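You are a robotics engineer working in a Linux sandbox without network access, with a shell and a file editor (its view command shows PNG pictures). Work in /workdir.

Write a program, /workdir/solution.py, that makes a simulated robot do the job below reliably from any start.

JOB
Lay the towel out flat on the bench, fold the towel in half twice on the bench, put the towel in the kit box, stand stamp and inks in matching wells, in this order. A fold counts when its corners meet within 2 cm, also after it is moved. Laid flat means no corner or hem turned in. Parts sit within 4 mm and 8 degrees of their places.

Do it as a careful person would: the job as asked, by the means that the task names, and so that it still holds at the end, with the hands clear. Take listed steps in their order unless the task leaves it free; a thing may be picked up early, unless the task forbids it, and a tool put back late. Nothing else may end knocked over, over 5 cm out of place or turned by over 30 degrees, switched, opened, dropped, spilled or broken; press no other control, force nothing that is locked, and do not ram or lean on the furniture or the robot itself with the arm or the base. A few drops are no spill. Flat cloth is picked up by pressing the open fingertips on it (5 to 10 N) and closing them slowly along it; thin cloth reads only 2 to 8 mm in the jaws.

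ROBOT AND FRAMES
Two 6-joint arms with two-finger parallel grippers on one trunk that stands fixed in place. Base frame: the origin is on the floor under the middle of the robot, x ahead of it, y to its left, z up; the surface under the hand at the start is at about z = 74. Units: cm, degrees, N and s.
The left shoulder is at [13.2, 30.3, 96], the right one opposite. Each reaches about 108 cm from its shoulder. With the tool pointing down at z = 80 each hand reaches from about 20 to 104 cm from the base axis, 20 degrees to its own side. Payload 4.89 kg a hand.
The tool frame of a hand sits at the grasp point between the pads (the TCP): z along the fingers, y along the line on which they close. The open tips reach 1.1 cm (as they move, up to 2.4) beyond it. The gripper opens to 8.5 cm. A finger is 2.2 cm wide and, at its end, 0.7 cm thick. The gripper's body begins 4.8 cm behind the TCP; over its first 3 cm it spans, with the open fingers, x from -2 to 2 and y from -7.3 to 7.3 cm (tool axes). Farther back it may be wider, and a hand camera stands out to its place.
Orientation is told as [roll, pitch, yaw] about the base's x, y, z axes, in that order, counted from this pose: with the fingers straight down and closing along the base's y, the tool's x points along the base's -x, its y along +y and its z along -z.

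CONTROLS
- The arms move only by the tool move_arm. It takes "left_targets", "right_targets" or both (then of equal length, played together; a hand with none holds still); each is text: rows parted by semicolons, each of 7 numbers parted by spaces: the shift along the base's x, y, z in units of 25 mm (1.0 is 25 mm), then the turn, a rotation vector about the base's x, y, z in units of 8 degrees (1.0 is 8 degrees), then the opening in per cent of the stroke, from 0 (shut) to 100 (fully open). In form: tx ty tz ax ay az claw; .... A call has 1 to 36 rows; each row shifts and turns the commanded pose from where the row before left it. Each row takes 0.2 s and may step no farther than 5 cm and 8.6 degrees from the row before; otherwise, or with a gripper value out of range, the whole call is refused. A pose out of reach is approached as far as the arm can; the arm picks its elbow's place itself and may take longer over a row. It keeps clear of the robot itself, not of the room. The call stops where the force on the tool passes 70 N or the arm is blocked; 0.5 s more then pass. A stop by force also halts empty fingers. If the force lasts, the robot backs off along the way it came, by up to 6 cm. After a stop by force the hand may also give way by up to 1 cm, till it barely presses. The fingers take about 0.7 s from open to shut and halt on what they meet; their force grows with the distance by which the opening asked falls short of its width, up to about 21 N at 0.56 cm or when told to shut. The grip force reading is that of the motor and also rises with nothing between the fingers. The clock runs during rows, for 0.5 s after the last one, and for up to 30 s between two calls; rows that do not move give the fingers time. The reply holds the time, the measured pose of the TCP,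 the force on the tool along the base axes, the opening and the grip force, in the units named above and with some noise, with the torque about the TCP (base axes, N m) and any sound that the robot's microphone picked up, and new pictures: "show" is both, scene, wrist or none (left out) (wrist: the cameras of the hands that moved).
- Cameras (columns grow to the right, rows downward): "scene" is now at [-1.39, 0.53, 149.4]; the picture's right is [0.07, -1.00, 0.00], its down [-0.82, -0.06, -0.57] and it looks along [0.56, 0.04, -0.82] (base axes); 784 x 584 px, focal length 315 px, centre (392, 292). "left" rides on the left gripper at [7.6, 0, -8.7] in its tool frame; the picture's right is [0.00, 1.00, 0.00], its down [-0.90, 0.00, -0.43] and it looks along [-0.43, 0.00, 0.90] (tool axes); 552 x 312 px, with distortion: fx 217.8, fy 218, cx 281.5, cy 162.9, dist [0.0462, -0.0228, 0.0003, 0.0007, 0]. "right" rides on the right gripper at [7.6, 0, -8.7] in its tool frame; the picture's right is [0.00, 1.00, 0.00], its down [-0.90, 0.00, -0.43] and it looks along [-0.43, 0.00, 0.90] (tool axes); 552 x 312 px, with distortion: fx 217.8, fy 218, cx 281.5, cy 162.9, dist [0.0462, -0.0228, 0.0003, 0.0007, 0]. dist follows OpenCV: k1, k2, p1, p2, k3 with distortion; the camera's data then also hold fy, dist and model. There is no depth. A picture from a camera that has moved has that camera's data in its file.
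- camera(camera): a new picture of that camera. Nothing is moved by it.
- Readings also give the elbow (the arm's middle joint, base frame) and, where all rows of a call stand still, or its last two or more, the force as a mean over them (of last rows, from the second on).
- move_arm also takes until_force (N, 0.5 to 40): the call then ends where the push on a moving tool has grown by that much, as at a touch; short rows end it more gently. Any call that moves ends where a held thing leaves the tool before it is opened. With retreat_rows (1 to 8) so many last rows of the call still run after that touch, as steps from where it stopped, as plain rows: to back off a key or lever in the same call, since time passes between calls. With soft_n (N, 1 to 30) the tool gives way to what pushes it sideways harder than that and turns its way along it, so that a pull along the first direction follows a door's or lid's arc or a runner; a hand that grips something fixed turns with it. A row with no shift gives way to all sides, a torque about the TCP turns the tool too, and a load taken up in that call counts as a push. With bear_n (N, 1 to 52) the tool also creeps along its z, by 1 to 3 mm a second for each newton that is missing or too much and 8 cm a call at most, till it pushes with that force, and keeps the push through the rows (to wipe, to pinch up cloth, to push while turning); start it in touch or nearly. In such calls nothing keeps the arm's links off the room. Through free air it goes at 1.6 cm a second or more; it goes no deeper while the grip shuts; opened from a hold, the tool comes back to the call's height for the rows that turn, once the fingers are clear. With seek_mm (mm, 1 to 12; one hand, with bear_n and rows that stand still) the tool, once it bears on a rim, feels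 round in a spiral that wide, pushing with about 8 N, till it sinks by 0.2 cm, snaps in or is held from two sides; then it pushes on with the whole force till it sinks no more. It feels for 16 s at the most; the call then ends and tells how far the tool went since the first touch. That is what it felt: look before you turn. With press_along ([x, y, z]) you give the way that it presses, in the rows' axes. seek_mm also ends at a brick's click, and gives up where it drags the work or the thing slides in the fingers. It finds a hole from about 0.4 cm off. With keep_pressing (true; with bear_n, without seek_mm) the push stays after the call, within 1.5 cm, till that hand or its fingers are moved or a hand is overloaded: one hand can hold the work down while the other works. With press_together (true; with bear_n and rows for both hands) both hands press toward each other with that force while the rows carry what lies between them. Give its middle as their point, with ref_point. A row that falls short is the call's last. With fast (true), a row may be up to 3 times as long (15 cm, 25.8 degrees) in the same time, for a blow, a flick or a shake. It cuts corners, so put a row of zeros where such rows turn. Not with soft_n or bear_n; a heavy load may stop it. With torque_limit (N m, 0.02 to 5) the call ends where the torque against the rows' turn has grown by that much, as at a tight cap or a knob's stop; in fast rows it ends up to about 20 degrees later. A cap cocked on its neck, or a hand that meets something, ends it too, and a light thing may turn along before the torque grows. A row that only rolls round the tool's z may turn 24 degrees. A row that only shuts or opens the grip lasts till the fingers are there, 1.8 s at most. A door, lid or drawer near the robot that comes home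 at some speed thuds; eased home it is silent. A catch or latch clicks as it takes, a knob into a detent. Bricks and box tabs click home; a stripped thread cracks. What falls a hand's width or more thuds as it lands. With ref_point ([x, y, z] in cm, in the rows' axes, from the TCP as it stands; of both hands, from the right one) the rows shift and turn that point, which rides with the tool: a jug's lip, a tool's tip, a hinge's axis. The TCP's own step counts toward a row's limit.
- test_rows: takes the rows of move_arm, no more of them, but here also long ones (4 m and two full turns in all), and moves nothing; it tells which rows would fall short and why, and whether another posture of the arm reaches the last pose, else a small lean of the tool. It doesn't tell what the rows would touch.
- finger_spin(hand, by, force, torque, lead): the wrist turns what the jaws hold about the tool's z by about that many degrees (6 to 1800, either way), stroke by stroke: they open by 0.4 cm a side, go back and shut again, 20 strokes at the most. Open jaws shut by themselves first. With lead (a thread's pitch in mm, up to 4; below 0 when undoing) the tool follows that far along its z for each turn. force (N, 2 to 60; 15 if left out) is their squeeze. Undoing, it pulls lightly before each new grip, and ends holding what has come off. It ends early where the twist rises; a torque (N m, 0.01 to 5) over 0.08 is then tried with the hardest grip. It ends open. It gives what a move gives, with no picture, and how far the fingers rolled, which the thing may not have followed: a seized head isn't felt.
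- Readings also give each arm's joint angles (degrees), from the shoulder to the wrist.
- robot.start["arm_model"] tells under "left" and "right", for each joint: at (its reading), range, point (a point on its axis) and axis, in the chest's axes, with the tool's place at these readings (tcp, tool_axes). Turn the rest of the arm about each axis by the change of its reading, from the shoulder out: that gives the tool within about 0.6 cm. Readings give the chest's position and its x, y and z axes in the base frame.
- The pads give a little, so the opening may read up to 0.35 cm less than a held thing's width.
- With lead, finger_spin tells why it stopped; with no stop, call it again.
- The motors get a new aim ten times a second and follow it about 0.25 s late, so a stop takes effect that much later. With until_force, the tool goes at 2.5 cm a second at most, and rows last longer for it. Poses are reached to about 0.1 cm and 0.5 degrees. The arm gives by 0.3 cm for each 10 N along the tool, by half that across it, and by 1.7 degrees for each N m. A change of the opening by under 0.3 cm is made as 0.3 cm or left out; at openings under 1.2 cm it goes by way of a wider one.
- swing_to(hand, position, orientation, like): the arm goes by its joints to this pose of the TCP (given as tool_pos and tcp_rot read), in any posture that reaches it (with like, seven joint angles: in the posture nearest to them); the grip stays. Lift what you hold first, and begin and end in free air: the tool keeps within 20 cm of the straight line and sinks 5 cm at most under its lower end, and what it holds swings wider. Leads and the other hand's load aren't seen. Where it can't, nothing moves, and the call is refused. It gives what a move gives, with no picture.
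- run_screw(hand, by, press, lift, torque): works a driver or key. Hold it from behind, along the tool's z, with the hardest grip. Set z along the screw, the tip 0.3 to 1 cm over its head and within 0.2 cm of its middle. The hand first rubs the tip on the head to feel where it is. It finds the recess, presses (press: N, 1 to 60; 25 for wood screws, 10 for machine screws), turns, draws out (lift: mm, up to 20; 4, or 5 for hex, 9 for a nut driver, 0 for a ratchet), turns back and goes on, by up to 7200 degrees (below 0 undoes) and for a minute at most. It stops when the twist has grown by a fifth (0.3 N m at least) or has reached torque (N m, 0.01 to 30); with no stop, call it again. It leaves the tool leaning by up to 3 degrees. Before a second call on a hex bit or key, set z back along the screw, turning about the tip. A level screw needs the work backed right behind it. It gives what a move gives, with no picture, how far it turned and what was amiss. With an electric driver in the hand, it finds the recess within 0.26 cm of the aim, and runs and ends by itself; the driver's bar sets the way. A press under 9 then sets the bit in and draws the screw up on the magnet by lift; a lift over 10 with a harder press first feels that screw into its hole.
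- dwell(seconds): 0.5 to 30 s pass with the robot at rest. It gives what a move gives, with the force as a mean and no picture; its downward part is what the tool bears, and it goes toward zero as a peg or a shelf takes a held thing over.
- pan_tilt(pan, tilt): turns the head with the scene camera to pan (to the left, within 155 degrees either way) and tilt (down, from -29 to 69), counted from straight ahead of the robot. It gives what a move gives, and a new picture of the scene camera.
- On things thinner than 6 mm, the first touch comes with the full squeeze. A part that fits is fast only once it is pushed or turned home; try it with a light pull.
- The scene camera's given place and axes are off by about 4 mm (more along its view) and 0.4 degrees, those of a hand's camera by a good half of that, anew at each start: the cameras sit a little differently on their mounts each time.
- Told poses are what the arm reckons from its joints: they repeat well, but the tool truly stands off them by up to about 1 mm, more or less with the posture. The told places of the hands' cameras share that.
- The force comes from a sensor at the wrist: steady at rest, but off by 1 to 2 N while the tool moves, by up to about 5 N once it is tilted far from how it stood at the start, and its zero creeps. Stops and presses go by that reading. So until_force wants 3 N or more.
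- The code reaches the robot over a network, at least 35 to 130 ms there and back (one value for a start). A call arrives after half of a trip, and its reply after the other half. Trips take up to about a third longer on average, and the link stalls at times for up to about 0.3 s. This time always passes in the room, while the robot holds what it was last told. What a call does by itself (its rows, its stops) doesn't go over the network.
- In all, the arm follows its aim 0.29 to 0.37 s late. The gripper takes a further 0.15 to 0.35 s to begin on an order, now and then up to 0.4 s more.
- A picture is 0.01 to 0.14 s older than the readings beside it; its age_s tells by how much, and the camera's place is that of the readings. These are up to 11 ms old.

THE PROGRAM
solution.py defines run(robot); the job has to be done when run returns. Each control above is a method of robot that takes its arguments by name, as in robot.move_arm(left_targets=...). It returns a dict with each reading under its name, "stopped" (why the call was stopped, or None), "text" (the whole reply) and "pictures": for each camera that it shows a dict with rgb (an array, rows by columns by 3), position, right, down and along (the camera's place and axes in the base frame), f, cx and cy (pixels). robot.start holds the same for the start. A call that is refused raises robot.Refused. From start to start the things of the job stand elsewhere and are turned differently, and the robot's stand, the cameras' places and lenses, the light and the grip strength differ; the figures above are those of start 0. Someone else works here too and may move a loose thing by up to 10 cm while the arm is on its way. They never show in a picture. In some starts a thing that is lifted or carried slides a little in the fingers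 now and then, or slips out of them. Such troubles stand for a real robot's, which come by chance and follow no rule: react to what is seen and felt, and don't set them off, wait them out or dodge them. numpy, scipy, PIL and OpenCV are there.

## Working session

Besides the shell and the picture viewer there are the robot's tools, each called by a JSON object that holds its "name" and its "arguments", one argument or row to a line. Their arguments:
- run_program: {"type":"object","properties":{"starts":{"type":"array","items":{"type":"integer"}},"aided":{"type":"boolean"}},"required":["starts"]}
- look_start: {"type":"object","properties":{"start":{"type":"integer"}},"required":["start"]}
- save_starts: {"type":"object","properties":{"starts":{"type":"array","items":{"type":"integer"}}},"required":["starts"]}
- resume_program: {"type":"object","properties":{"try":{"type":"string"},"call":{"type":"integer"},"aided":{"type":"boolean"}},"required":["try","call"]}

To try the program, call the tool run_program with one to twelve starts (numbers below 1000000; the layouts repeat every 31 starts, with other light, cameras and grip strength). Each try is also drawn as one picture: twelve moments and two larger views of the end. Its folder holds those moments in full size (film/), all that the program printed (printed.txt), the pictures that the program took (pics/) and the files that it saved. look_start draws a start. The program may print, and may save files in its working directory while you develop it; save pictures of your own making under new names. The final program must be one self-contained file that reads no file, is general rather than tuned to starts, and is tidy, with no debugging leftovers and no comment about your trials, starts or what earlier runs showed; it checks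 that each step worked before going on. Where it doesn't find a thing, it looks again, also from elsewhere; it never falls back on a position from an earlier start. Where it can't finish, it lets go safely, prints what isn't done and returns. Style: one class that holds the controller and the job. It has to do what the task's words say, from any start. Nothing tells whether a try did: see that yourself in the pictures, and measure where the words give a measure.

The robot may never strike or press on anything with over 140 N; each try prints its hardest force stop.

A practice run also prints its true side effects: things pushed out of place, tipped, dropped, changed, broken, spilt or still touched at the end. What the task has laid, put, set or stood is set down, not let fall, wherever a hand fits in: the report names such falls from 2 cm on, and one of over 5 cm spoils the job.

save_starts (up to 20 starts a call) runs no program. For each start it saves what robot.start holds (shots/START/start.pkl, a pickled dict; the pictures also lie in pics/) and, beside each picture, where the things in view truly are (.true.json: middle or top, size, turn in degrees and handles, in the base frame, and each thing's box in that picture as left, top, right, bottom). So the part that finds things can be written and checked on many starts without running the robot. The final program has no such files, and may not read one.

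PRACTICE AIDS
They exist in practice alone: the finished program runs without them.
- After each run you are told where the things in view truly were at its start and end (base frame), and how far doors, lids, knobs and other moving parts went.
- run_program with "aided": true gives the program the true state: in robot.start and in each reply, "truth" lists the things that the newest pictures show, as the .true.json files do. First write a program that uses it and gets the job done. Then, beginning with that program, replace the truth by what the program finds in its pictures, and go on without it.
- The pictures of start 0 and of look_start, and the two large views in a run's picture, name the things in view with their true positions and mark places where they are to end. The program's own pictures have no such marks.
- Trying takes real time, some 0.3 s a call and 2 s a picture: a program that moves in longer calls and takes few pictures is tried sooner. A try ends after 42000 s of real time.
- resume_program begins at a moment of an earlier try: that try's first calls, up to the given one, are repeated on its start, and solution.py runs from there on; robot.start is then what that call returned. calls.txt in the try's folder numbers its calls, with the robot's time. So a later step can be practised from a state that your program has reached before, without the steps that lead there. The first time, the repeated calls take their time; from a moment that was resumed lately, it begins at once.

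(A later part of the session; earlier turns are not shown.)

```bash
cd /workdir && cat src/00_head.py src/10_arm.py
```

```text
"""Lay a towel flat, fold it twice, put it in the kit box, then seat the stamp and the inks.

Units are cm, degrees and N, in the base frame.  A hand's pose is six numbers: the point where
its shut fingertips meet, its yaw, and its lean (a level vector toward which the fingers point,
as long as the angle by which they leave the vertical).
"""
from itertools import combinations, permutations, product, takewhile
from types import SimpleNamespace

import cv2
import numpy as np
from scipy import ndimage
from scipy.spatial.transform import Rotation

HANDS = ("left", "right")
SIDE = {"left": 1.0, "right": -1.0}
OTHER = {"left": "right", "right": "left"}

BENCH_Z = 74.0
STROKE = 8.5                    # widest opening of the jaws
TIP = 2.4                       # from the TCP to the shut fingertips
CAMERA_MOUNT = (-7.6, 0.0, 8.7 + TIP)   # a hand's camera, from its fingertips
FINGERTIP_HALVES = (0.9, 0.5)   # of the end face of the shut fingers
WRIST_RANGE = 168.0
MAX_LEAN = 42.0                 # at the bench; with more, the forearm comes down on things
ARM_GAP = 3.5                   # least room between the two arms
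ROOM = (15.0, 135.0, -105.0, 115.0)     # x and y bounds of the bench map
WOOD = np.array([1.17, 1.0, 0.815])     # the bench's colour in a balanced picture
WOOD_WARMTH = 0.35

TOWEL_LONG, TOWEL_SHORT = 47.3, 34.4
TOWEL_DIAGONAL = float(np.hypot(TOWEL_LONG, TOWEL_SHORT))
PAD_LONG, PAD_SHORT = TOWEL_LONG / 2, TOWEL_SHORT / 2      # the towel, folded twice
LAYER = 0.1                     # thickness of the cloth under a fingertip
DOUBLED = 0.225                 # jaws wider than this hold more than one layer
OUTLINE_STEP = 0.2
RIM = np.array([(a, b) for a in np.linspace(-0.5, 0.5, 11) for b in np.linspace(-0.5, 0.5, 9)
                if 0.5 in (abs(a), abs(b))])        # points round a unit square
BITES = (2.6, 4.2, 3.3, 5.4)    # how much of a corner a pinch takes in, try after try
TRAIL_WIDTHS = (7, 10, 13, 14, 14, 12, 10, 8, 6)    # room beside a trailed towel, tail to head
BRUSH_STROKE = ((1.0, 0.35), (0.12, 0.35), (0.0, 0.25), (0.0, -0.1))    # share of the way left, height
FOLDING_ARC = ((0.14, 6.5), (0.42, 12.5), (0.6, 12.5), (0.92, 5.5), (0.95, 1.3), (1.0, 1.2))
HEM_GRIPS = True
FOLDING_BITES = (2.6, 3.2, 2.9, 3.8)
CREASE_BITES = (4.2, 5.0, 3.4)

WELL_PITCH, STAMP_PITCH = 5.4, 5.8
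WELL_Z = BENCH_Z + 2.3          # top of the insert that holds the wells
RING_RADIUS = 2.47
CAP_RADIUS = 1.8
POT_HEIGHT = 4.9
STAMP_SIDE, BLOCK_HEIGHT, STAMP_HEIGHT = 3.8, 2.7, 6.3
KNOB_RADIUS = 1.28
TRAY_Z = BENCH_Z + 0.5          # floor of the tray, and of the box
BOX_HALF, BOX_DEPTH = 14.5, 3.1
BAY_HALVES = np.array([13.8, 10.5])     # of the box's compartment for the towel
INKS = ("red", "yellow", "green", "blue")
PART_HEIGHT = {"stamp": STAMP_HEIGHT, **dict.fromkeys(INKS, POT_HEIGHT)}
GRIP_HEIGHT = {"stamp": BLOCK_HEIGHT, **dict.fromkeys(INKS, 2.4)}    # fingertips above a part's foot


class KitJob:
    """Controls the two arms and carries out the job."""

    def __init__(self, robot):
        self.robot = robot
        self.state = dict(robot.start)
        self.opening = {hand: self.state[hand + "_grip_width"] for hand in HANDS}
        self.arms = {hand: self.measure_arm(robot.start["arm_model"][hand]) for hand in HANDS}
        self.mount_error = {"left": np.zeros(3), "right": np.zeros(3), "scene": np.zeros(3)}
        self.bench = None
        self.box = None
        self.parts = {}
        self.done = []
        self.site = None
        self.towel_near = None
        self.misses = []

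    # ------------------------------------------------------------------ small geometry

    @staticmethod
    def unit(vector):
        vector = np.asarray(vector, float)
        return vector / np.maximum(np.linalg.norm(vector, axis=-1, keepdims=True), 1e-9)

    @staticmethod
    def heading(vector):
        return float(np.degrees(np.arctan2(vector[1], vector[0])))

    @staticmethod
    def toward(degrees):
        return np.array([np.cos(np.radians(degrees)), np.sin(np.radians(degrees))])

    @staticmethod
    def leftward(vector):
        return np.array([-vector[1], vector[0]])

    @staticmethod
    def wrap(degrees, period=360.0):
        return (degrees + period / 2) % period - period / 2

    @staticmethod
    def gap(a, b):
        return float(np.linalg.norm(np.asarray(a)[:2] - np.asarray(b)[:2]))

    @staticmethod
    def at(point, z, yaw, lean=(0.0, 0.0)):
        return np.array([point[0], point[1], z, yaw, lean[0], lean[1]], float)

    @staticmethod
    def shifted(pose, by=(0.0, 0.0), z=None):
        pose = np.array(pose, float)
        pose[:2] += by
        if z is not None:
            pose[2] = z
        return pose


    @staticmethod
    def raised(pose, by):
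        return pose + [0, 0, by, 0, 0, 0]
    # ------------------------------------------------------------------ arm model

    def measure_arm(self, model):
        """Link lengths and offsets of one arm, from the robot's own description."""
        points = np.array(model["point"]) + self.state["chest position"]
        normal = np.array(model["axis"][1])
        base, shoulder, _, elbow, wrist, _, flange = points

        def in_plane(vector):
            return np.linalg.norm(vector - normal * (vector @ normal))

        tcp = np.array(model["tcp"]) + self.state["chest position"]
        knuckle = (flange - wrist) @ model["axis"][5]
        return SimpleNamespace(
            base=base, upper=in_plane(elbow - shoulder), fore=in_plane(wrist - elbow),
            offset=(points[5] - base) @ normal, knuckle=abs(knuckle),
            hand=abs((tcp - wrist) @ model["axis"][6]) + TIP)

    @staticmethod
    def turn_of(pose):
        lean = Rotation.from_rotvec([pose[5], -pose[4], 0.0], degrees=True)
        return lean * Rotation.from_euler("z", pose[3], degrees=True)

    def fingers_of(self, pose):
        angle = np.radians(np.hypot(pose[4], pose[5]))
        return np.append(np.sin(angle) * self.unit(pose[4:6]), -np.cos(angle))

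    def pose(self, hand):
        """The hand's present pose, with its yaw counted the way that the wrist can turn."""
        turn = Rotation.from_euler("xyz", self.state[hand + "_tcp_rot"], degrees=True)
        fingers = turn.apply([0.0, 0.0, -1.0])
        lean = np.degrees(np.arccos(np.clip(-fingers[2], -1, 1))) * self.unit(fingers[:2])
        tip = np.array(self.state[hand + "_tool_pos"]) + TIP * fingers
        pose = self.at(tip, tip[2], 0.0, lean)
        pose[3] = (self.turn_of(pose).inv() * turn).as_rotvec(degrees=True)[2]
        return self.unwound(hand, pose)

    def unwound(self, hand, pose):
        joints = self.posture(hand, pose)
        about = joints.bearing + joints.twist
        return self.at(pose, pose[2], about + self.wrap(pose[3] - about), pose[4:6])

    def posture(self, hand, pose):
        """Where the arm's joints are for a pose, and how much reach it has to spare."""
        arm = self.arms[hand]
        fingers = self.fingers_of(pose)
        knuckle = pose[:3] - arm.hand * fingers
        out = (knuckle - arm.base)[:2]
        skew = np.arcsin(np.clip(arm.offset / np.linalg.norm(out), -1, 1))
        bearing = self.heading(out) - np.degrees(skew)
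        ahead = np.append(self.toward(bearing), 0.0)
        normal = np.append(self.toward(bearing + 90), 0.0)
        forward = self.unit(np.cross(fingers, normal))
        corner = knuckle - arm.knuckle * forward
        wrist = corner - arm.offset * normal
        span = np.linalg.norm(wrist - arm.base)
        cosine = (arm.upper ** 2 + span ** 2 - arm.fore ** 2) / (2 * arm.upper * span)
        rise = np.arctan2(wrist[2] - arm.base[2], (wrist - arm.base) @ ahead)
        rise += np.arccos(np.clip(cosine, -1, 1))
        elbow = arm.base + arm.upper * (np.cos(rise) * ahead + [0.0, 0.0, np.sin(rise)])
        return SimpleNamespace(bearing=bearing, spare=arm.upper + arm.fore - span, elbow=elbow,
                               wrist=wrist, corner=corner, knuckle=knuckle,
                               inboard=arm.offset * normal,
                               cramped=span < 25 or (wrist - arm.base) @ ahead < 15,
                               twist=-self.heading(self.turn_of(pose).inv().apply(forward)))

    def reachable(self, hand, pose):
        return self.posture(hand, pose).spare >= 0.7

    def comfortable(self, hand, pose, spare=1.2):
        """Whether the arm takes a pose neither stretched nor folded up nor wound to its end."""
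        joints = self.posture(hand, pose)
        return joints.spare >= spare and abs(joints.twist) < WRIST_RANGE and not joints.cramped

    def leaned(self, hand, pose, way=None):
        """The pose, leaning just as far as the arm needs (outward unless told), else drawn in."""
        if self.reachable(hand, pose):
            return pose
        outward = self.unit(pose[:2] - self.arms[hand].base[:2])
        way = outward if way is None else way
        along, most = pose[4:6] @ way, np.clip(MAX_LEAN + pose[2] - BENCH_Z - 2, MAX_LEAN, 76)
        room = max(np.sqrt(max(along ** 2 + most ** 2 - pose[4:6] @ pose[4:6], 0)) - along, 0)

        def eased(amount):
            inward, lean = -max(amount - room, 0) * outward, min(amount, room) * way
            return pose + [*inward, 0, 0, *lean]

        low, high = 0.0, room + 30
        for _ in range(9):
            middle = (low + high) / 2
            low, high = (low, middle) if self.reachable(hand, eased(middle)) else (middle, high)
        return eased(high)

    def body(self, hand, pose, opening):
        """Spheres (x, y, z, radius) that cover the arm and its hand."""
        joints, base = self.posture(hand, pose), self.arms[hand].base
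        turn = self.turn_of(pose)
        camera_side, closing, back = turn.apply([[-1, 0, 0], [0, 1, 0], [0, 0, 1]])
        tip, inboard = pose[:3], joints.inboard
        limbs = [(base + inboard, joints.elbow + inboard, 7.5),
                 (joints.elbow + inboard, joints.elbow, 7.5),
                 (joints.elbow, joints.wrist, 5.0),
                 (joints.wrist - 0.1 * inboard, joints.corner, 5.0),
                 (1.2 * joints.corner - 0.2 * joints.knuckle, joints.knuckle, 4.7),
                 (joints.knuckle + 2 * back, tip + 11 * back, 4.7),
                 (tip + 11.5 * back - 2.5 * camera_side, tip + 12 * back + 8 * camera_side, 3.0)]
        for sign in (-1, 1):
            root = tip + 8 * back + sign * (2.5 + 0.3 * opening) * closing
            limbs.append((tip + back + sign * opening / 2 * closing, root, 2.2))
        spheres = []
        for start, end, radius in limbs:
            count = int(np.linalg.norm(end - start) / (0.6 * radius)) + 2
            spheres += [[*centre, radius] for centre in np.linspace(start, end, count)]
        return np.array(spheres)

    def headroom(self, pose, opening):
        """How far a hand, apart from its fingertips, stays above the bench and what is on it."""
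        half = opening / 2
        outline = [(1.1, half + 1.3, 3.0), (2.0, half + 3.0, 5.0), (2.0, 6.4 + 0.22 * half, 8.5),
                   (4.3, 2.5, 11.0)]
        points = [(a * x, b * y, z) for x, y, z in outline for a in (-1, 1) for b in (-1, 1)]
        points += [(x, y, z) for x, z in ((-5.5, 10.0), (-9.8, 11.0)) for y in (-2.4, 2.4)]
        points = pose[:3] + self.turn_of(pose).apply(points)
        floor = np.select([self.depth_in_bay(points) > 1, self.depth_in_box(points) > -1,
                           self.clearance(points) < 1],
                          [TRAY_Z, TRAY_Z + BOX_DEPTH, TRAY_Z + STAMP_HEIGHT], BENCH_Z)
        return float((points[:, 2] - floor).min())

    def room_between(self, poses, opening=4.0):
        """The clear distance between the two arms at these poses."""
        return self.apart(*(self.body(hand, poses[hand], opening) for hand in HANDS))

    @staticmethod
    def apart(first, second):
        distance = np.linalg.norm(first[:, None, :3] - second[None, :, :3], axis=2)
        return float((distance - first[:, None, 3] - second[None, :, 3]).min())

    def cheapest(self, options, opening):
        """Of each hand's options (a pose and a cost), the best that keep the arms apart, or None."""
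        for choice in sorted(product(*options.values()), key=lambda both: sum(o.cost for o in both)):
            for hand, option in zip(options, choice):
                if not hasattr(option, "body"):
                    option.body = self.body(hand, option.pose, opening)
            if len(choice) == 1 or self.apart(choice[0].body, choice[1].body) > ARM_GAP:
                return dict(zip(options, choice))
        return None

    # ------------------------------------------------------------------ motion

    def call(self, control, **arguments):
        reply = getattr(self.robot, control)(**arguments)
        self.state.update(reply)
        return reply

    def send(self, rows, **options):
        targets = {hand + "_targets": "; ".join(" ".join(f"{value:.4f}" for value in row)
                                                for row in own) for hand, own in rows.items()}
        return self.call("move_arm", **targets, **options)

    def rows_along(self, hand, poses):
        turns = Rotation.concatenate([self.turn_of(pose) for pose in poses])
        tcp = poses[:, :3] - TIP * turns.apply([0.0, 0.0, -1.0])
        steps = (turns[1:] * turns[:-1].inv()).as_rotvec(degrees=True)
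        claw = np.full(len(steps), np.clip(100 * self.opening[hand] / STROKE, 0, 100))
        return np.column_stack([np.diff(tcp, axis=0) / 2.5, steps / 8, claw])

    def timed(self, paths, step, ease):
        """Turn waypoints into one pose a row, in step for both hands and smoothed over `ease`."""
        routes = {}
        for hand, waypoints in paths.items():
            stops = [self.pose(hand)]
            stops += [self.unwound(hand, self.leaned(hand, pose)) for pose in waypoints]
            legs = [np.linspace(a, b, 13)[1:] for a, b in zip(stops, stops[1:])]
            routes[hand] = np.array(stops[:1] + [self.leaned(hand, p) for p in np.vstack(legs)])
        effort = 1e-6
        for hand, route in routes.items():
            rows = self.rows_along(hand, route)
            effort = np.maximum(effort, np.linalg.norm(rows[:, :3], axis=1) * 2.5 / step)
            effort = np.maximum(effort, np.linalg.norm(rows[:, 3:6], axis=1))
        clock = np.concatenate([[0.0], np.cumsum(effort)])
        ticks = np.linspace(0.0, clock[-1], int(np.ceil(clock[-1])) + 1)
        ticks = np.pad(ticks, ease - 1, mode="edge")
        window = np.ones(ease) / ease
        return {hand: np.column_stack([np.convolve(np.interp(ticks, clock, column), window, "valid")
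                                       for column in route.T]) for hand, route in routes.items()}

    def move(self, paths, step=4.5, ease=2, opening=None, **options):
        """Lead each hand through its waypoints.  True if nothing stopped it and it got there."""
        if opening is not None:
            self.opening.update({hand: opening for hand in paths})
        routes = self.timed(paths, step, ease)
        for first in range(0, len(next(iter(routes.values()))) - 1, 35):
            rows = {}
            for hand, route in routes.items():
                part = route[first + 1:first + 36]
                part = part + np.outer(np.linspace(1, 0, len(part) + 1)[1:],
                                       self.pose(hand) - route[first])
                rows[hand] = self.rows_along(hand, np.vstack([self.pose(hand), part, part[-1]]))
            try:
                if self.send(rows, **options)["stopped"]:
                    return False
            except self.robot.Refused:
                return False
        return all(np.linalg.norm(self.pose(hand)[:3] - route[-1, :3]) < 1.5
                   for hand, route in routes.items())

    def go(self, paths, **options):
        """A move that has to arrive."""
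        if not self.move(paths, **options):
            raise RuntimeError(self.state["stopped"] or "a hand did not get to its place")

    def set_jaws(self, hands, opening):
        self.opening.update({hand: opening for hand in hands})
        self.send({hand: [[0, 0, 0, 0, 0, 0, 100 * opening / STROKE]] for hand in hands})

    def width(self, hand):
        return self.state[hand + "_grip_width"]

    def risen(self, hand, z):
        """The hand's pose, upright and at least this high."""
        pose = self.pose(hand)
        return self.at(pose, max(pose[2], z), pose[3])

    def travel(self, goals, over=BENCH_Z + 12, **options):
        """Take empty hands to their goals, high enough to pass over all that is on the bench."""
        def paths():
            return {hand: [self.risen(hand, over), self.shifted(goal, z=max(goal[2], over)), goal]
                    for hand, goal in goals.items()}

        if len(goals) == 1:
            self.make_way(*paths().popitem())
        if not self.move(paths(), **options):
            if self.state["stopped"]:
                raise RuntimeError(self.state["stopped"])
            self.park(*(hand for hand in HANDS if hand not in self.holding()))
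            self.go(paths(), **options)

    def make_way(self, hand, waypoints):
        """Park the idle arm if it stands in the way of the working one."""
        idle, stops = OTHER[hand], [self.pose(hand), *waypoints]
        poses = np.vstack([np.linspace(a, b, 5) for a, b in zip(stops, stops[1:])])
        room = min(self.room_between({hand: self.leaned(hand, pose), idle: self.pose(idle)}, STROKE)
                   for pose in poses)
        if room < 6 and idle not in self.holding():
            self.park(idle)

    def parked(self, hand):
        aside = 14.0 if hand == "left" else 4.0
        return self.at(self.arms[hand].base[:2] + [42.0, aside], BENCH_Z + 26, 0.0)

    def park(self, *hands):
        self.go({hand: [self.risen(hand, BENCH_Z + 14), self.parked(hand)] for hand in hands})

    def workable(self, hand, pose, opening):
        """Whether a hand can take a pose over the bench while the other one is parked."""
        poses = {hand: pose, OTHER[hand]: self.parked(OTHER[hand])}
        return (self.comfortable(hand, pose, 0.7) and self.headroom(pose, opening) > 0.5
                and self.room_between(poses) > ARM_GAP)
```

{"name": "run_program", "arguments": {
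  "starts": [0,1,3,4,7,9,12,16,17,22,26,29],
  "aided": true
}}

```text
start 0: the program ran to its end; ended at 644 s after 350 calls; force stops 0; side effects: none; picture: runs/038_start0/film.png
truly, at the start (base frame, cm): towel middle [58.6, 82.1, 76.2], its own corners [[53.9, 94.4, 74.1], [63.9, 83.2, 74.1], [48.6, 74.0, 74.4], [61.6, 92.4, 74.1]], 18% lying open; bench top [67.3, 15.5, 74.0], turned -90.0 degrees; kit box top [43.8, 23.8, 74.5], turned -90.0 degrees; dot stamp middle [47.8, -0.6, 77.6], turned -175.0 degrees; red ink pot middle [54.4, -0.1, 76.9], turned -85.0 degrees; yellow ink pot middle [41.2, -1.1, 76.9], turned -85.0 degrees; green ink pot middle [34.6, -1.6, 76.9], turned -85.0 degrees; blue ink pot middle [60.9, 0.5, 76.9], turned -85.0 degrees; ink tray middle [47.8, -0.6, 74.5], turned -85.0 degrees; kit box middle [43.8, 20.5, 75.8], turned -90.0 degrees
truly, at the end (base frame, cm): towel middle [73.4, -11.3, 74.4], its own corners [[65.5, -22.0, 74.6], [67.3, -22.3, 74.1], [64.0, -21.7, 74.1], [62.6, -23.0, 74.8]], 29% lying open; bench top [67.3, 15.5, 74.0], turned -90.0 degrees; kit box top [43.8, 23.8, 74.5], turned -90.0 degrees; dot stamp middle [47.8, -0.6, 77.6], turned -175.0 degrees; red ink pot middle [54.4, -0.1, 76.9], turned -85.0 degrees; yellow ink pot middle [41.2, -1.1, 76.9], turned -85.0 degrees; green ink pot middle [34.6, -1.6, 76.9], turned -85.0 degrees; blue ink pot middle [60.9, 0.5, 76.9], turned -85.0 degrees; yellow t-shirt middle [62.0, -42.5, 76.2], its own corners (two of the hem, then the upper outer ends) [[56.9, -44.8, 74.3], [62.4, -41.9, 74.2], [65.2, -48.7, 74.1], [57.6, -31.0, 74.1]], the middle of its top edge [66.5, -39.0, 74.2], 22% lying open; ink tray middle [47.8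, -0.6, 74.5], turned -85.0 degrees

start 1: the program ran to its end; ended at 668 s after 291 calls; force stops 0; side effects: none; picture: runs/038_start1/film.png
truly, at the start (base frame, cm): towel middle [75.6, 25.4, 76.8], its own corners [[71.7, 38.5, 74.1], [82.8, 27.7, 74.1], [62.9, 14.8, 74.1], [74.1, 34.4, 78.4]], 15% lying open; bench top [82.3, -29.5, 74.0], turned -90.0 degrees; kit box top [58.8, -21.2, 74.5], turned -90.0 degrees; dot stamp middle [59.9, -47.3, 77.6], turned -177.0 degrees; red ink pot middle [66.5, -47.0, 76.9], turned -87.0 degrees; yellow ink pot middle [53.4, -47.7, 76.9], turned -87.0 degrees; green ink pot middle [46.8, -48.0, 76.9], turned -87.0 degrees; blue ink pot middle [73.1, -46.6, 76.9], turned -87.0 degrees; ink tray middle [59.9, -47.3, 74.5], turned -87.0 degrees; kit box middle [58.8, -24.5, 75.8], turned -90.0 degrees
truly, at the end (base frame, cm): towel middle [66.2, 21.2, 74.6], its own corners [[69.6, 43.3, 74.1], [82.5, 0.1, 74.1], [52.0, -1.5, 75.3], [53.8, 38.7, 75.7]], 79% lying open; kit box top [58.5, -22.3, 74.5], turned -89.0 degrees; dot stamp middle [59.9, -47.3, 77.6], turned -177.0 degrees; red ink pot middle [66.5, -47.0, 76.9], turned -87.0 degrees; yellow ink pot middle [53.4, -47.7, 76.9], turned -87.0 degrees; green ink pot middle [46.8, -48.0, 76.9], turned -87.0 degrees; blue ink pot middle [73.1, -46.6, 76.9], turned -87.0 degrees; kit box middle [58.6, -25.6, 75.8], turned -89.0 degrees
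EXC self.phase else 620): raise Late()
                                                        ^^^^^^^^^^^^
<run_path>.Late

start 3: the program ran to its end; ended at 645 s after 308 calls; force stops 0; side effects: none; picture: runs/038_start3/film.png
truly, at the start (base frame, cm): towel middle [79.0, 38.4, 76.7], its own corners [[74.9, 51.4, 74.1], [85.2, 40.2, 74.1], [67.4, 31.9, 74.1], [78.8, 51.9, 77.3]], 17% lying open; bench top [82.3, -19.5, 74.0], turned -90.0 degrees; kit box top [58.8, -11.2, 74.5], turned -90.0 degrees; dot stamp middle [59.2, -36.7, 77.8], turned 178.0 degrees; red ink pot middle [67.3, -35.8, 76.9], turned -55.0 degrees; yellow ink pot middle [53.2, -38.3, 76.9], turned -82.0 degrees; green ink pot middle [46.7, -39.2, 76.9], turned -82.0 degrees; blue ink pot middle [72.8, -35.6, 76.9], turned -82.0 degrees; ink tray middle [59.8, -37.4, 74.5], turned -82.0 degrees; kit box middle [58.8, -14.5, 75.8], turned -90.0 degrees
truly, at the end (base frame, cm): towel middle [67.5, 29.9, 74.2], its own corners [[79.0, 6.7, 74.1], [80.5, 53.1, 74.1], [49.9, 53.1, 74.1], [51.2, 6.9, 75.0]], 90% lying open; bench top [82.3, -19.5, 74.0], turned -90.0 degrees; kit box top [58.8, -11.2, 74.5], turned -90.0 degrees; dot stamp middle [59.2, -36.7, 77.8], turned 178.0 degrees; red ink pot middle [67.3, -35.8, 76.9], turned -55.0 degrees; yellow ink pot middle [53.2, -38.3, 76.9], turned -82.0 degrees; green ink pot middle [46.7, -39.2, 76.9], turned -82.0 degrees; blue ink pot middle [72.8, -35.6, 76.9], turned -82.0 degrees; ink tray middle [59.8, -37.4, 74.5], turned -82.0 degrees; kit box middle [58.8, -14.5, 75.8], turned -90.0 degrees
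EXC self.phase else 620): raise Late()
                                                        ^^^^^^^^^^^^
<run_path>.Late

start 4: the program ran to its end; ended at 649 s after 285 calls; force stops 0; side effects: none; picture: runs/038_start4/film.png
truly, at the start (base frame, cm): towel middle [75.1, 41.6, 76.3], its own corners [[68.3, 52.7, 74.1], [80.9, 44.3, 74.1], [68.9, 32.4, 74.1], [69.4, 52.3, 74.3]], 17% lying open; bench top [87.3, -14.5, 74.0], turned -90.0 degrees; kit box top [63.8, -6.2, 74.5], turned -90.0 degrees; dot stamp middle [68.7, -31.5, 77.6], turned -172.0 degrees; red ink pot middle [75.2, -30.6, 76.9], turned -82.0 degrees; yellow ink pot middle [62.2, -32.4, 76.9], turned -82.0 degrees; green ink pot middle [55.6, -33.3, 76.9], turned -82.0 degrees; blue ink pot middle [81.8, -29.7, 76.9], turned -82.0 degrees; ink tray middle [68.7, -31.5, 74.5], turned -82.0 degrees; kit box middle [63.8, -9.5, 75.8], turned -90.0 degrees
truly, at the end (base frame, cm): towel middle [67.4, 35.0, 74.2], its own corners [[53.5, 11.6, 75.6], [49.6, 55.8, 75.2], [79.4, 60.6, 74.1], [87.1, 14.3, 74.4]], 94% lying open; bench top [87.3, -14.5, 74.0], turned -90.0 degrees; kit box top [63.8, -6.2, 74.5], turned -90.0 degrees; dot stamp middle [68.7, -31.5, 77.6], turned -172.0 degrees; red ink pot middle [75.2, -30.6, 76.9], turned -82.0 degrees; yellow ink pot middle [62.2, -32.4, 76.9], turned -82.0 degrees; green ink pot middle [55.6, -33.3, 76.9], turned -82.0 degrees; blue ink pot middle [81.8, -29.7, 76.9], turned -82.0 degrees; kit box middle [63.8, -9.5, 75.8], turned -90.0 degrees
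EXC self.phase else 620): raise Late()
                                                        ^^^^^^^^^^^^
<run_path>.Late

start 7: the program ran to its end; ended at 638 s after 289 calls; force stops 0; side effects: none; picture: runs/038_start7/film.png
truly, at the start (base frame, cm): towel middle [60.6, 33.3, 76.6], its own corners [[58.7, 46.6, 74.1], [66.7, 32.7, 74.1], [50.8, 26.0, 74.1], [65.0, 42.7, 76.1]], 16% lying open; bench top [77.3, -24.5, 74.0], turned -90.0 degrees; kit box top [53.8, -16.2, 74.5], turned -90.0 degrees; dot stamp middle [56.8, -43.5, 77.6], turned -176.0 degrees; red ink pot middle [63.4, -43.1, 76.9], turned -86.0 degrees; yellow ink pot middle [50.3, -44.0, 76.9], turned -86.0 degrees; green ink pot middle [43.7, -44.4, 76.9], turned -86.0 degrees; blue ink pot middle [70.0, -42.6, 76.9], turned -86.0 degrees; ink tray middle [56.8, -43.5, 74.5], turned -86.0 degrees; kit box middle [53.8, -19.5, 75.8], turned -90.0 degrees; yellow t-shirt middle [72.0, -82.5, 76.2], its own corners (two of the hem, then the upper outer ends) [[67.0, -84.8, 74.3], [72.4, -81.9, 74.2], [75.3, -88.7, 74.1], [67.6, -71.0, 74.1]], the middle of its top edge [76.6, -79.0, 74.2], 22% lying open
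truly, at the end (base frame, cm): towel middle [68.6, 28.1, 74.2], its own corners [[52.0, 4.0, 74.1], [51.3, 50.4, 75.1], [83.6, 49.5, 74.9], [86.1, 5.5, 74.1]], 97% lying open; kit box top [53.8, -16.2, 74.5], turned -90.0 degrees; dot stamp middle [56.8, -43.5, 77.6], turned -176.0 degrees; red ink pot middle [63.4, -43.1, 76.9], turned -86.0 degrees; yellow ink pot middle [50.3, -44.0, 76.9], turned -86.0 degrees; green ink pot middle [43.7, -44.4, 76.9], turned -86.0 degrees
EXC self.phase else 620): raise Late()
                                                        ^^^^^^^^^^^^
<run_path>.Late

start 9: the program ran to its end; ended at 653 s after 288 calls; force stops 0; side effects: none; picture: runs/038_start9/film.png
truly, at the start (base frame, cm): towel middle [85.5, 32.2, 76.3], its own corners [[83.5, 45.6, 74.1], [91.1, 31.8, 74.1], [71.7, 26.9, 74.1], [89.0, 45.1, 74.7]], 20% lying open; bench top [92.3, -29.5, 74.0], turned -90.0 degrees; kit box top [68.8, -21.2, 74.5], turned -90.0 degrees; dot stamp middle [72.2, -46.4, 77.6], turned -174.0 degrees; red ink pot middle [78.7, -45.6, 76.9], turned -84.0 degrees; yellow ink pot middle [65.6, -47.1, 76.9], turned -84.0 degrees; green ink pot middle [59.1, -47.8, 76.9], turned -84.0 degrees; blue ink pot middle [85.3, -44.9, 76.9], turned -84.0 degrees; kit box middle [68.8, -24.5, 75.8], turned -90.0 degrees; ink tray middle [72.2, -46.4, 74.5], turned -84.0 degrees
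truly, at the end (base frame, cm): towel middle [77.8, 16.9, 75.5], its own corners [[86.1, 32.0, 75.5], [62.9, -1.1, 75.2], [75.2, 24.3, 75.2], [82.0, 32.2, 74.1]], 29% lying open; bench top [92.3, -29.5, 74.0], turned -90.0 degrees; kit box top [68.8, -21.2, 74.5], turned -90.0 degrees; dot stamp middle [72.2, -46.4, 77.6], turned -174.0 degrees; red ink pot middle [78.7, -45.6, 76.9], turned -84.0 degrees; yellow ink pot middle [65.6, -47.1, 76.9], turned -84.0 degrees; green ink pot middle [59.1, -47.8, 76.9], turned -84.0 degrees; blue ink pot middle [85.3, -44.9, 76.9], turned -84.0 degrees; kit box middle [68.8, -24.5, 75.8], turned -90.0 degrees; ink tray middle [72.2, -46.4, 74.5], turned -84.0 degrees
EXC self.phase else 620): raise Late()
                                                        ^^^^^^^^^^^^
<run_path>.Late

start 12: the program ran to its end; ended at 623 s after 305 calls; force stops 37, the hardest at 204 N; side effects: none; picture: runs/038_start12/film.png
truly, at the start (base frame, cm): towel middle [57.1, 67.9, 76.3], its own corners [[51.2, 80.2, 74.1], [62.8, 69.7, 74.1], [49.2, 58.2, 74.5], [58.3, 79.4, 75.4]], 19% lying open; bench top [62.3, 10.5, 74.0], turned -90.0 degrees; kit box top [38.8, 18.8, 74.5], turned -90.0 degrees; dot stamp middle [40.7, -8.0, 77.6], turned -177.0 degrees; red ink pot middle [47.3, -7.6, 76.9], turned -87.0 degrees; yellow ink pot middle [34.1, -8.3, 76.9], turned -87.0 degrees; green ink pot middle [27.5, -8.6, 76.9], turned -87.0 degrees; blue ink pot middle [53.9, -7.3, 76.9], turned -87.0 degrees; kit box middle [38.8, 15.5, 75.8], turned -90.0 degrees; ink tray middle [40.7, -8.0, 74.5], turned -87.0 degrees
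truly, at the end (base frame, cm): towel middle [79.9, -2.3, 74.1], its own corners [[62.4, -25.9, 74.4], [62.3, 20.5, 74.1], [96.7, 21.7, 74.9], [96.4, -25.6, 74.1]], 98% lying open; bench top [62.3, 10.5, 74.0], turned -90.0 degrees; kit box top [38.8, 18.8, 74.5], turned -90.0 degrees; dot stamp middle [40.7, -8.0, 77.6], turned -177.0 degrees; red ink pot middle [47.3, -7.6, 76.9], turned -87.0 degrees; yellow ink pot middle [34.1, -8.3, 76.9], turned -87.0 degrees; green ink pot middle [27.5, -8.6, 76.9], turned -87.0 degrees; blue ink pot middle [53.9, -7.3, 76.9], turned -87.0 degrees
EXC self.phase else 620): raise Late()
                                                        ^^^^^^^^^^^^
<run_path>.Late

start 16: the program ran to its end; ended at 639 s after 326 calls; force stops 0; side effects: none; picture: runs/038_start16/film.png
truly, at the start (base frame, cm): towel middle [68.4, 85.1, 77.0], its own corners [[62.0, 96.3, 74.1], [74.4, 87.3, 74.1], [59.4, 74.8, 74.1], [69.8, 95.5, 79.1]], 14% lying open; bench top [72.3, 20.5, 74.0], turned -90.0 degrees; kit box top [48.8, 28.8, 74.5], turned -90.0 degrees; dot stamp middle [53.6, 0.7, 77.6], turned 176.0 degrees; red ink pot middle [60.2, 0.2, 76.9], turned -94.0 degrees; yellow ink pot middle [47.0, 1.2, 76.9], turned -94.0 degrees; green ink pot middle [40.4, 1.6, 76.9], turned -94.0 degrees; blue ink pot middle [66.8, -0.2, 76.9], turned -94.0 degrees; ink tray middle [53.6, 0.7, 74.5], turned -94.0 degrees; kit box middle [48.8, 25.5, 75.8], turned -90.0 degrees
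truly, at the end (base frame, cm): towel middle [89.0, 5.2, 74.1], its own corners [[71.6, 27.8, 75.2], [72.7, -16.7, 75.7], [106.3, -18.6, 74.3], [105.6, 28.9, 74.5]], 98% lying open; bench top [72.3, 20.5, 74.0], turned -90.0 degrees; kit box top [48.8, 28.8, 74.5], turned -90.0 degrees; dot stamp middle [53.6, 0.7, 77.6], turned 176.0 degrees; red ink pot middle [60.2, 0.2, 76.9], turned -94.0 degrees; yellow ink pot middle [47.0, 1.2, 76.9], turned -94.0 degrees; green ink pot middle [40.4, 1.6, 76.9], turned -94.0 degrees; blue ink pot middle [66.8, -0.2, 76.9], turned -94.0 degrees; yellow t-shirt middle [67.0, -37.5, 76.2], its own corners (two of the hem, then the upper outer ends) [[61.9, -39.8, 74.3], [67.4, -36.9, 74.2], [70.2, -43.7, 74.1], [62.6, -26.0, 74.1]], the middle of its top edge [71.5, -34.0, 74.2], 22% lying open; ink tray middle [53.6, 0.7, 74.5], turned -94.0 degrees
EXC self.phase else 620): raise Late()
                                                        ^^^^^^^^^^^^
<run_path>.Late

start 17: the program ran to its end; ended at 531 s after 262 calls; force stops 0; side effects: none; picture: runs/038_start17/film.png
truly, at the start (base frame, cm): towel middle [94.3, 36.6, 76.5], its own corners [[89.0, 48.9, 74.2], [100.1, 38.1, 74.1], [84.3, 32.8, 74.1], [95.1, 47.9, 77.5]], 19% lying open; bench top [102.3, -19.5, 74.0], turned -90.0 degrees; kit box top [78.8, -11.2, 74.5], turned -90.0 degrees; dot stamp middle [82.3, -36.9, 77.6], turned 173.0 degrees; red ink pot middle [88.9, -37.7, 76.9], turned -97.0 degrees; yellow ink pot middle [75.8, -36.0, 76.9], turned -97.0 degrees; green ink pot middle [69.3, -35.2, 76.9], turned -97.0 degrees; blue ink pot middle [95.2, -37.4, 76.9], turned -163.0 degrees; ink tray middle [82.3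, -36.9, 74.5], turned -97.0 degrees; kit box middle [78.8, -14.5, 75.8], turned -90.0 degrees
truly, at the end (base frame, cm): towel middle [75.1, 41.9, 74.6], its own corners [[67.2, 52.5, 75.9], [68.8, 53.8, 74.1], [67.7, 53.9, 74.7], [67.4, 53.9, 75.1]], 26% lying open; bench top [102.3, -19.5, 74.0], turned -90.0 degrees; kit box top [78.8, -11.2, 74.5], turned -90.0 degrees; dot stamp middle [82.3, -36.9, 77.6], turned 173.0 degrees; red ink pot middle [88.9, -37.7, 76.9], turned -97.0 degrees; yellow ink pot middle [75.8, -36.0, 76.9], turned -97.0 degrees; green ink pot middle [69.3, -35.2, 76.9], turned -97.0 degrees; blue ink pot middle [95.2, -37.4, 76.9], turned -163.0 degrees; kit box middle [78.8, -14.5, 75.8], turned -90.0 degrees; ink tray middle [82.3, -36.9, 74.5], turned -97.0 degrees

start 22: the program ran to its end; ended at 727 s after 346 calls; force stops 0; side effects: none; picture: runs/038_start22/film.png
truly, at the start (base frame, cm): towel middle [74.1, 66.5, 76.9], its own corners [[65.5, 76.5, 74.1], [79.3, 69.9, 74.2], [66.8, 53.8, 74.1], [70.6, 76.8, 79.0]], 16% lying open; bench top [77.3, 10.5, 74.0], turned -90.0 degrees; kit box top [53.8, 18.8, 74.5], turned -90.0 degrees; dot stamp middle [54.7, -8.7, 77.6], turned 175.0 degrees; red ink pot middle [61.3, -9.2, 76.9], turned -95.0 degrees; yellow ink pot middle [48.2, -8.1, 76.9], turned -95.0 degrees; green ink pot middle [41.6, -7.6, 76.9], turned -95.0 degrees; blue ink pot middle [66.9, -8.7, 76.9], turned -12.0 degrees; ink tray middle [54.7, -8.7, 74.5], turned -95.0 degrees; kit box middle [53.8, 15.5, 75.8], turned -90.0 degrees
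truly, at the end (base frame, cm): towel middle [58.6, 19.1, 75.2], its own corners [[68.1, 26.3, 78.6], [66.8, 26.8, 78.4], [67.7, 26.3, 79.3], [68.0, 26.1, 78.9]], 23% lying open; bench top [77.3, 10.5, 74.0], turned -90.0 degrees; kit box top [53.8, 18.8, 74.5], turned -90.0 degrees; dot stamp middle [54.7, -8.7, 77.6], turned 175.0 degrees; red ink pot middle [61.3, -9.2, 76.9], turned -95.0 degrees; yellow ink pot middle [48.2, -8.1, 76.9], turned -95.0 degrees; green ink pot middle [41.6, -7.6, 76.9], turned -95.0 degrees; blue ink pot middle [66.9, -8.7, 76.9], turned -12.0 degrees; kit box middle [53.8, 15.5, 75.8], turned -90.0 degrees; yellow t-shirt middle [72.0, -47.5, 76.2], its own corners (two of the hem, then the upper outer ends) [[66.9, -49.8, 74.3], [72.4, -46.9, 74.2], [75.2, -53.7, 74.1], [67.6, -36.0, 74.1]], the middle of its top edge [76.5, -44.0, 74.2], 22% lying open; ink tray middle [54.7, -8.7, 74.5], turned -95.0 degrees
EXC self.phase else 620): raise Late()
                                                        ^^^^^^^^^^^^
<run_path>.Late

start 26: the program ran to its end; ended at 627 s after 292 calls; force stops 0; side effects: none; picture: runs/038_start26/film.png
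truly, at the start (base frame, cm): towel middle [58.1, 37.4, 76.6], its own corners [[52.1, 49.3, 74.1], [64.3, 38.7, 74.1], [48.5, 27.5, 74.1], [56.6, 47.9, 75.9]], 17% lying open; bench top [72.3, -19.5, 74.0], turned -90.0 degrees; kit box top [48.8, -11.2, 74.5], turned -90.0 degrees; dot stamp middle [50.6, -39.1, 77.6], turned 180.0 degrees; red ink pot middle [57.2, -39.1, 76.9], turned -90.0 degrees; yellow ink pot middle [43.7, -40.0, 76.9], turned 153.0 degrees; green ink pot middle [37.4, -39.0, 76.9], turned -90.0 degrees; blue ink pot middle [63.8, -39.1, 76.9], turned -90.0 degrees; ink tray middle [50.6, -39.1, 74.5], turned -90.0 degrees; kit box middle [48.8, -14.5, 75.8], turned -90.0 degrees; yellow t-shirt middle [67.0, -77.5, 76.2], its own corners (two of the hem, then the upper outer ends) [[61.9, -79.8, 74.3], [67.4, -76.9, 74.2], [70.2, -83.7, 74.1], [62.6, -66.0, 74.1]], the middle of its top edge [71.5, -74.0, 74.2], 22% lying open
truly, at the end (base frame, cm): towel middle [77.2, 23.7, 74.2], its own corners [[82.0, -3.0, 74.1], [96.5, 36.5, 74.2], [73.7, 49.6, 76.0], [58.0, 6.6, 75.7]], 87% lying open; bench top [72.3, -19.5, 74.0], turned -90.0 degrees; kit box top [48.8, -11.2, 74.5], turned -90.0 degrees; yellow ink pot middle [43.7, -40.0, 76.9], turned 153.0 degrees; green ink pot middle [37.4, -39.0, 76.9], turned -90.0 degrees; kit box middle [48.8, -14.5, 75.8], turned -90.0 degrees
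EXC self.phase else 620): raise Late()
                                                        ^^^^^^^^^^^^
<run_path>.Late

start 29: the program ran to its end; ended at 636 s after 298 calls; force stops 0; side effects: none; picture: runs/038_start29/film.png
truly, at the start (base frame, cm): towel middle [75.5, 8.5, 76.5], its own corners [[66.1, 18.9, 74.1], [80.6, 13.0, 74.1], [66.6, -3.4, 74.1], [73.0, 19.3, 76.6]], 18% lying open; bench top [87.3, -54.5, 74.0], turned -90.0 degrees; kit box top [63.8, -46.2, 74.5], turned -90.0 degrees; dot stamp middle [68.6, -71.1, 77.6], turned -175.0 degrees; red ink pot middle [76.4, -71.1, 76.9], turned -84.0 degrees; yellow ink pot middle [62.0, -71.6, 76.9], turned -85.0 degrees; green ink pot middle [55.4, -72.2, 76.9], turned -85.0 degrees; blue ink pot middle [81.7, -70.1, 76.9], turned -85.0 degrees; kit box middle [63.8, -49.5, 75.8], turned -90.0 degrees; ink tray middle [68.6, -71.1, 74.5], turned -85.0 degrees
truly, at the end (base frame, cm): towel middle [67.0, -45.1, 75.2], its own corners [[77.7, -38.2, 76.7], [76.1, -38.2, 76.9], [77.7, -41.6, 77.1], [77.2, -45.0, 75.6]], 22% lying open; bench top [87.3, -54.5, 74.0], turned -90.0 degrees; kit box top [63.8, -46.2, 74.5], turned -90.0 degrees; dot stamp middle [68.6, -71.1, 77.6], turned -175.0 degrees; red ink pot middle [76.4, -71.1, 76.9], turned -84.0 degrees; yellow ink pot middle [62.0, -71.6, 76.9], turned -85.0 degrees; green ink pot middle [55.4, -72.2, 76.9], turned -85.0 degrees; blue ink pot middle [81.7, -70.1, 76.9], turned -85.0 degrees; kit box middle [63.8, -49.5, 75.8], turned -90.0 degrees; ink tray middle [68.6, -71.1, 74.5], turned -85.0 degrees
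EXC self.phase else 620): raise Late()
                                                        ^^^^^^^^^^^^
<run_path>.Late
```

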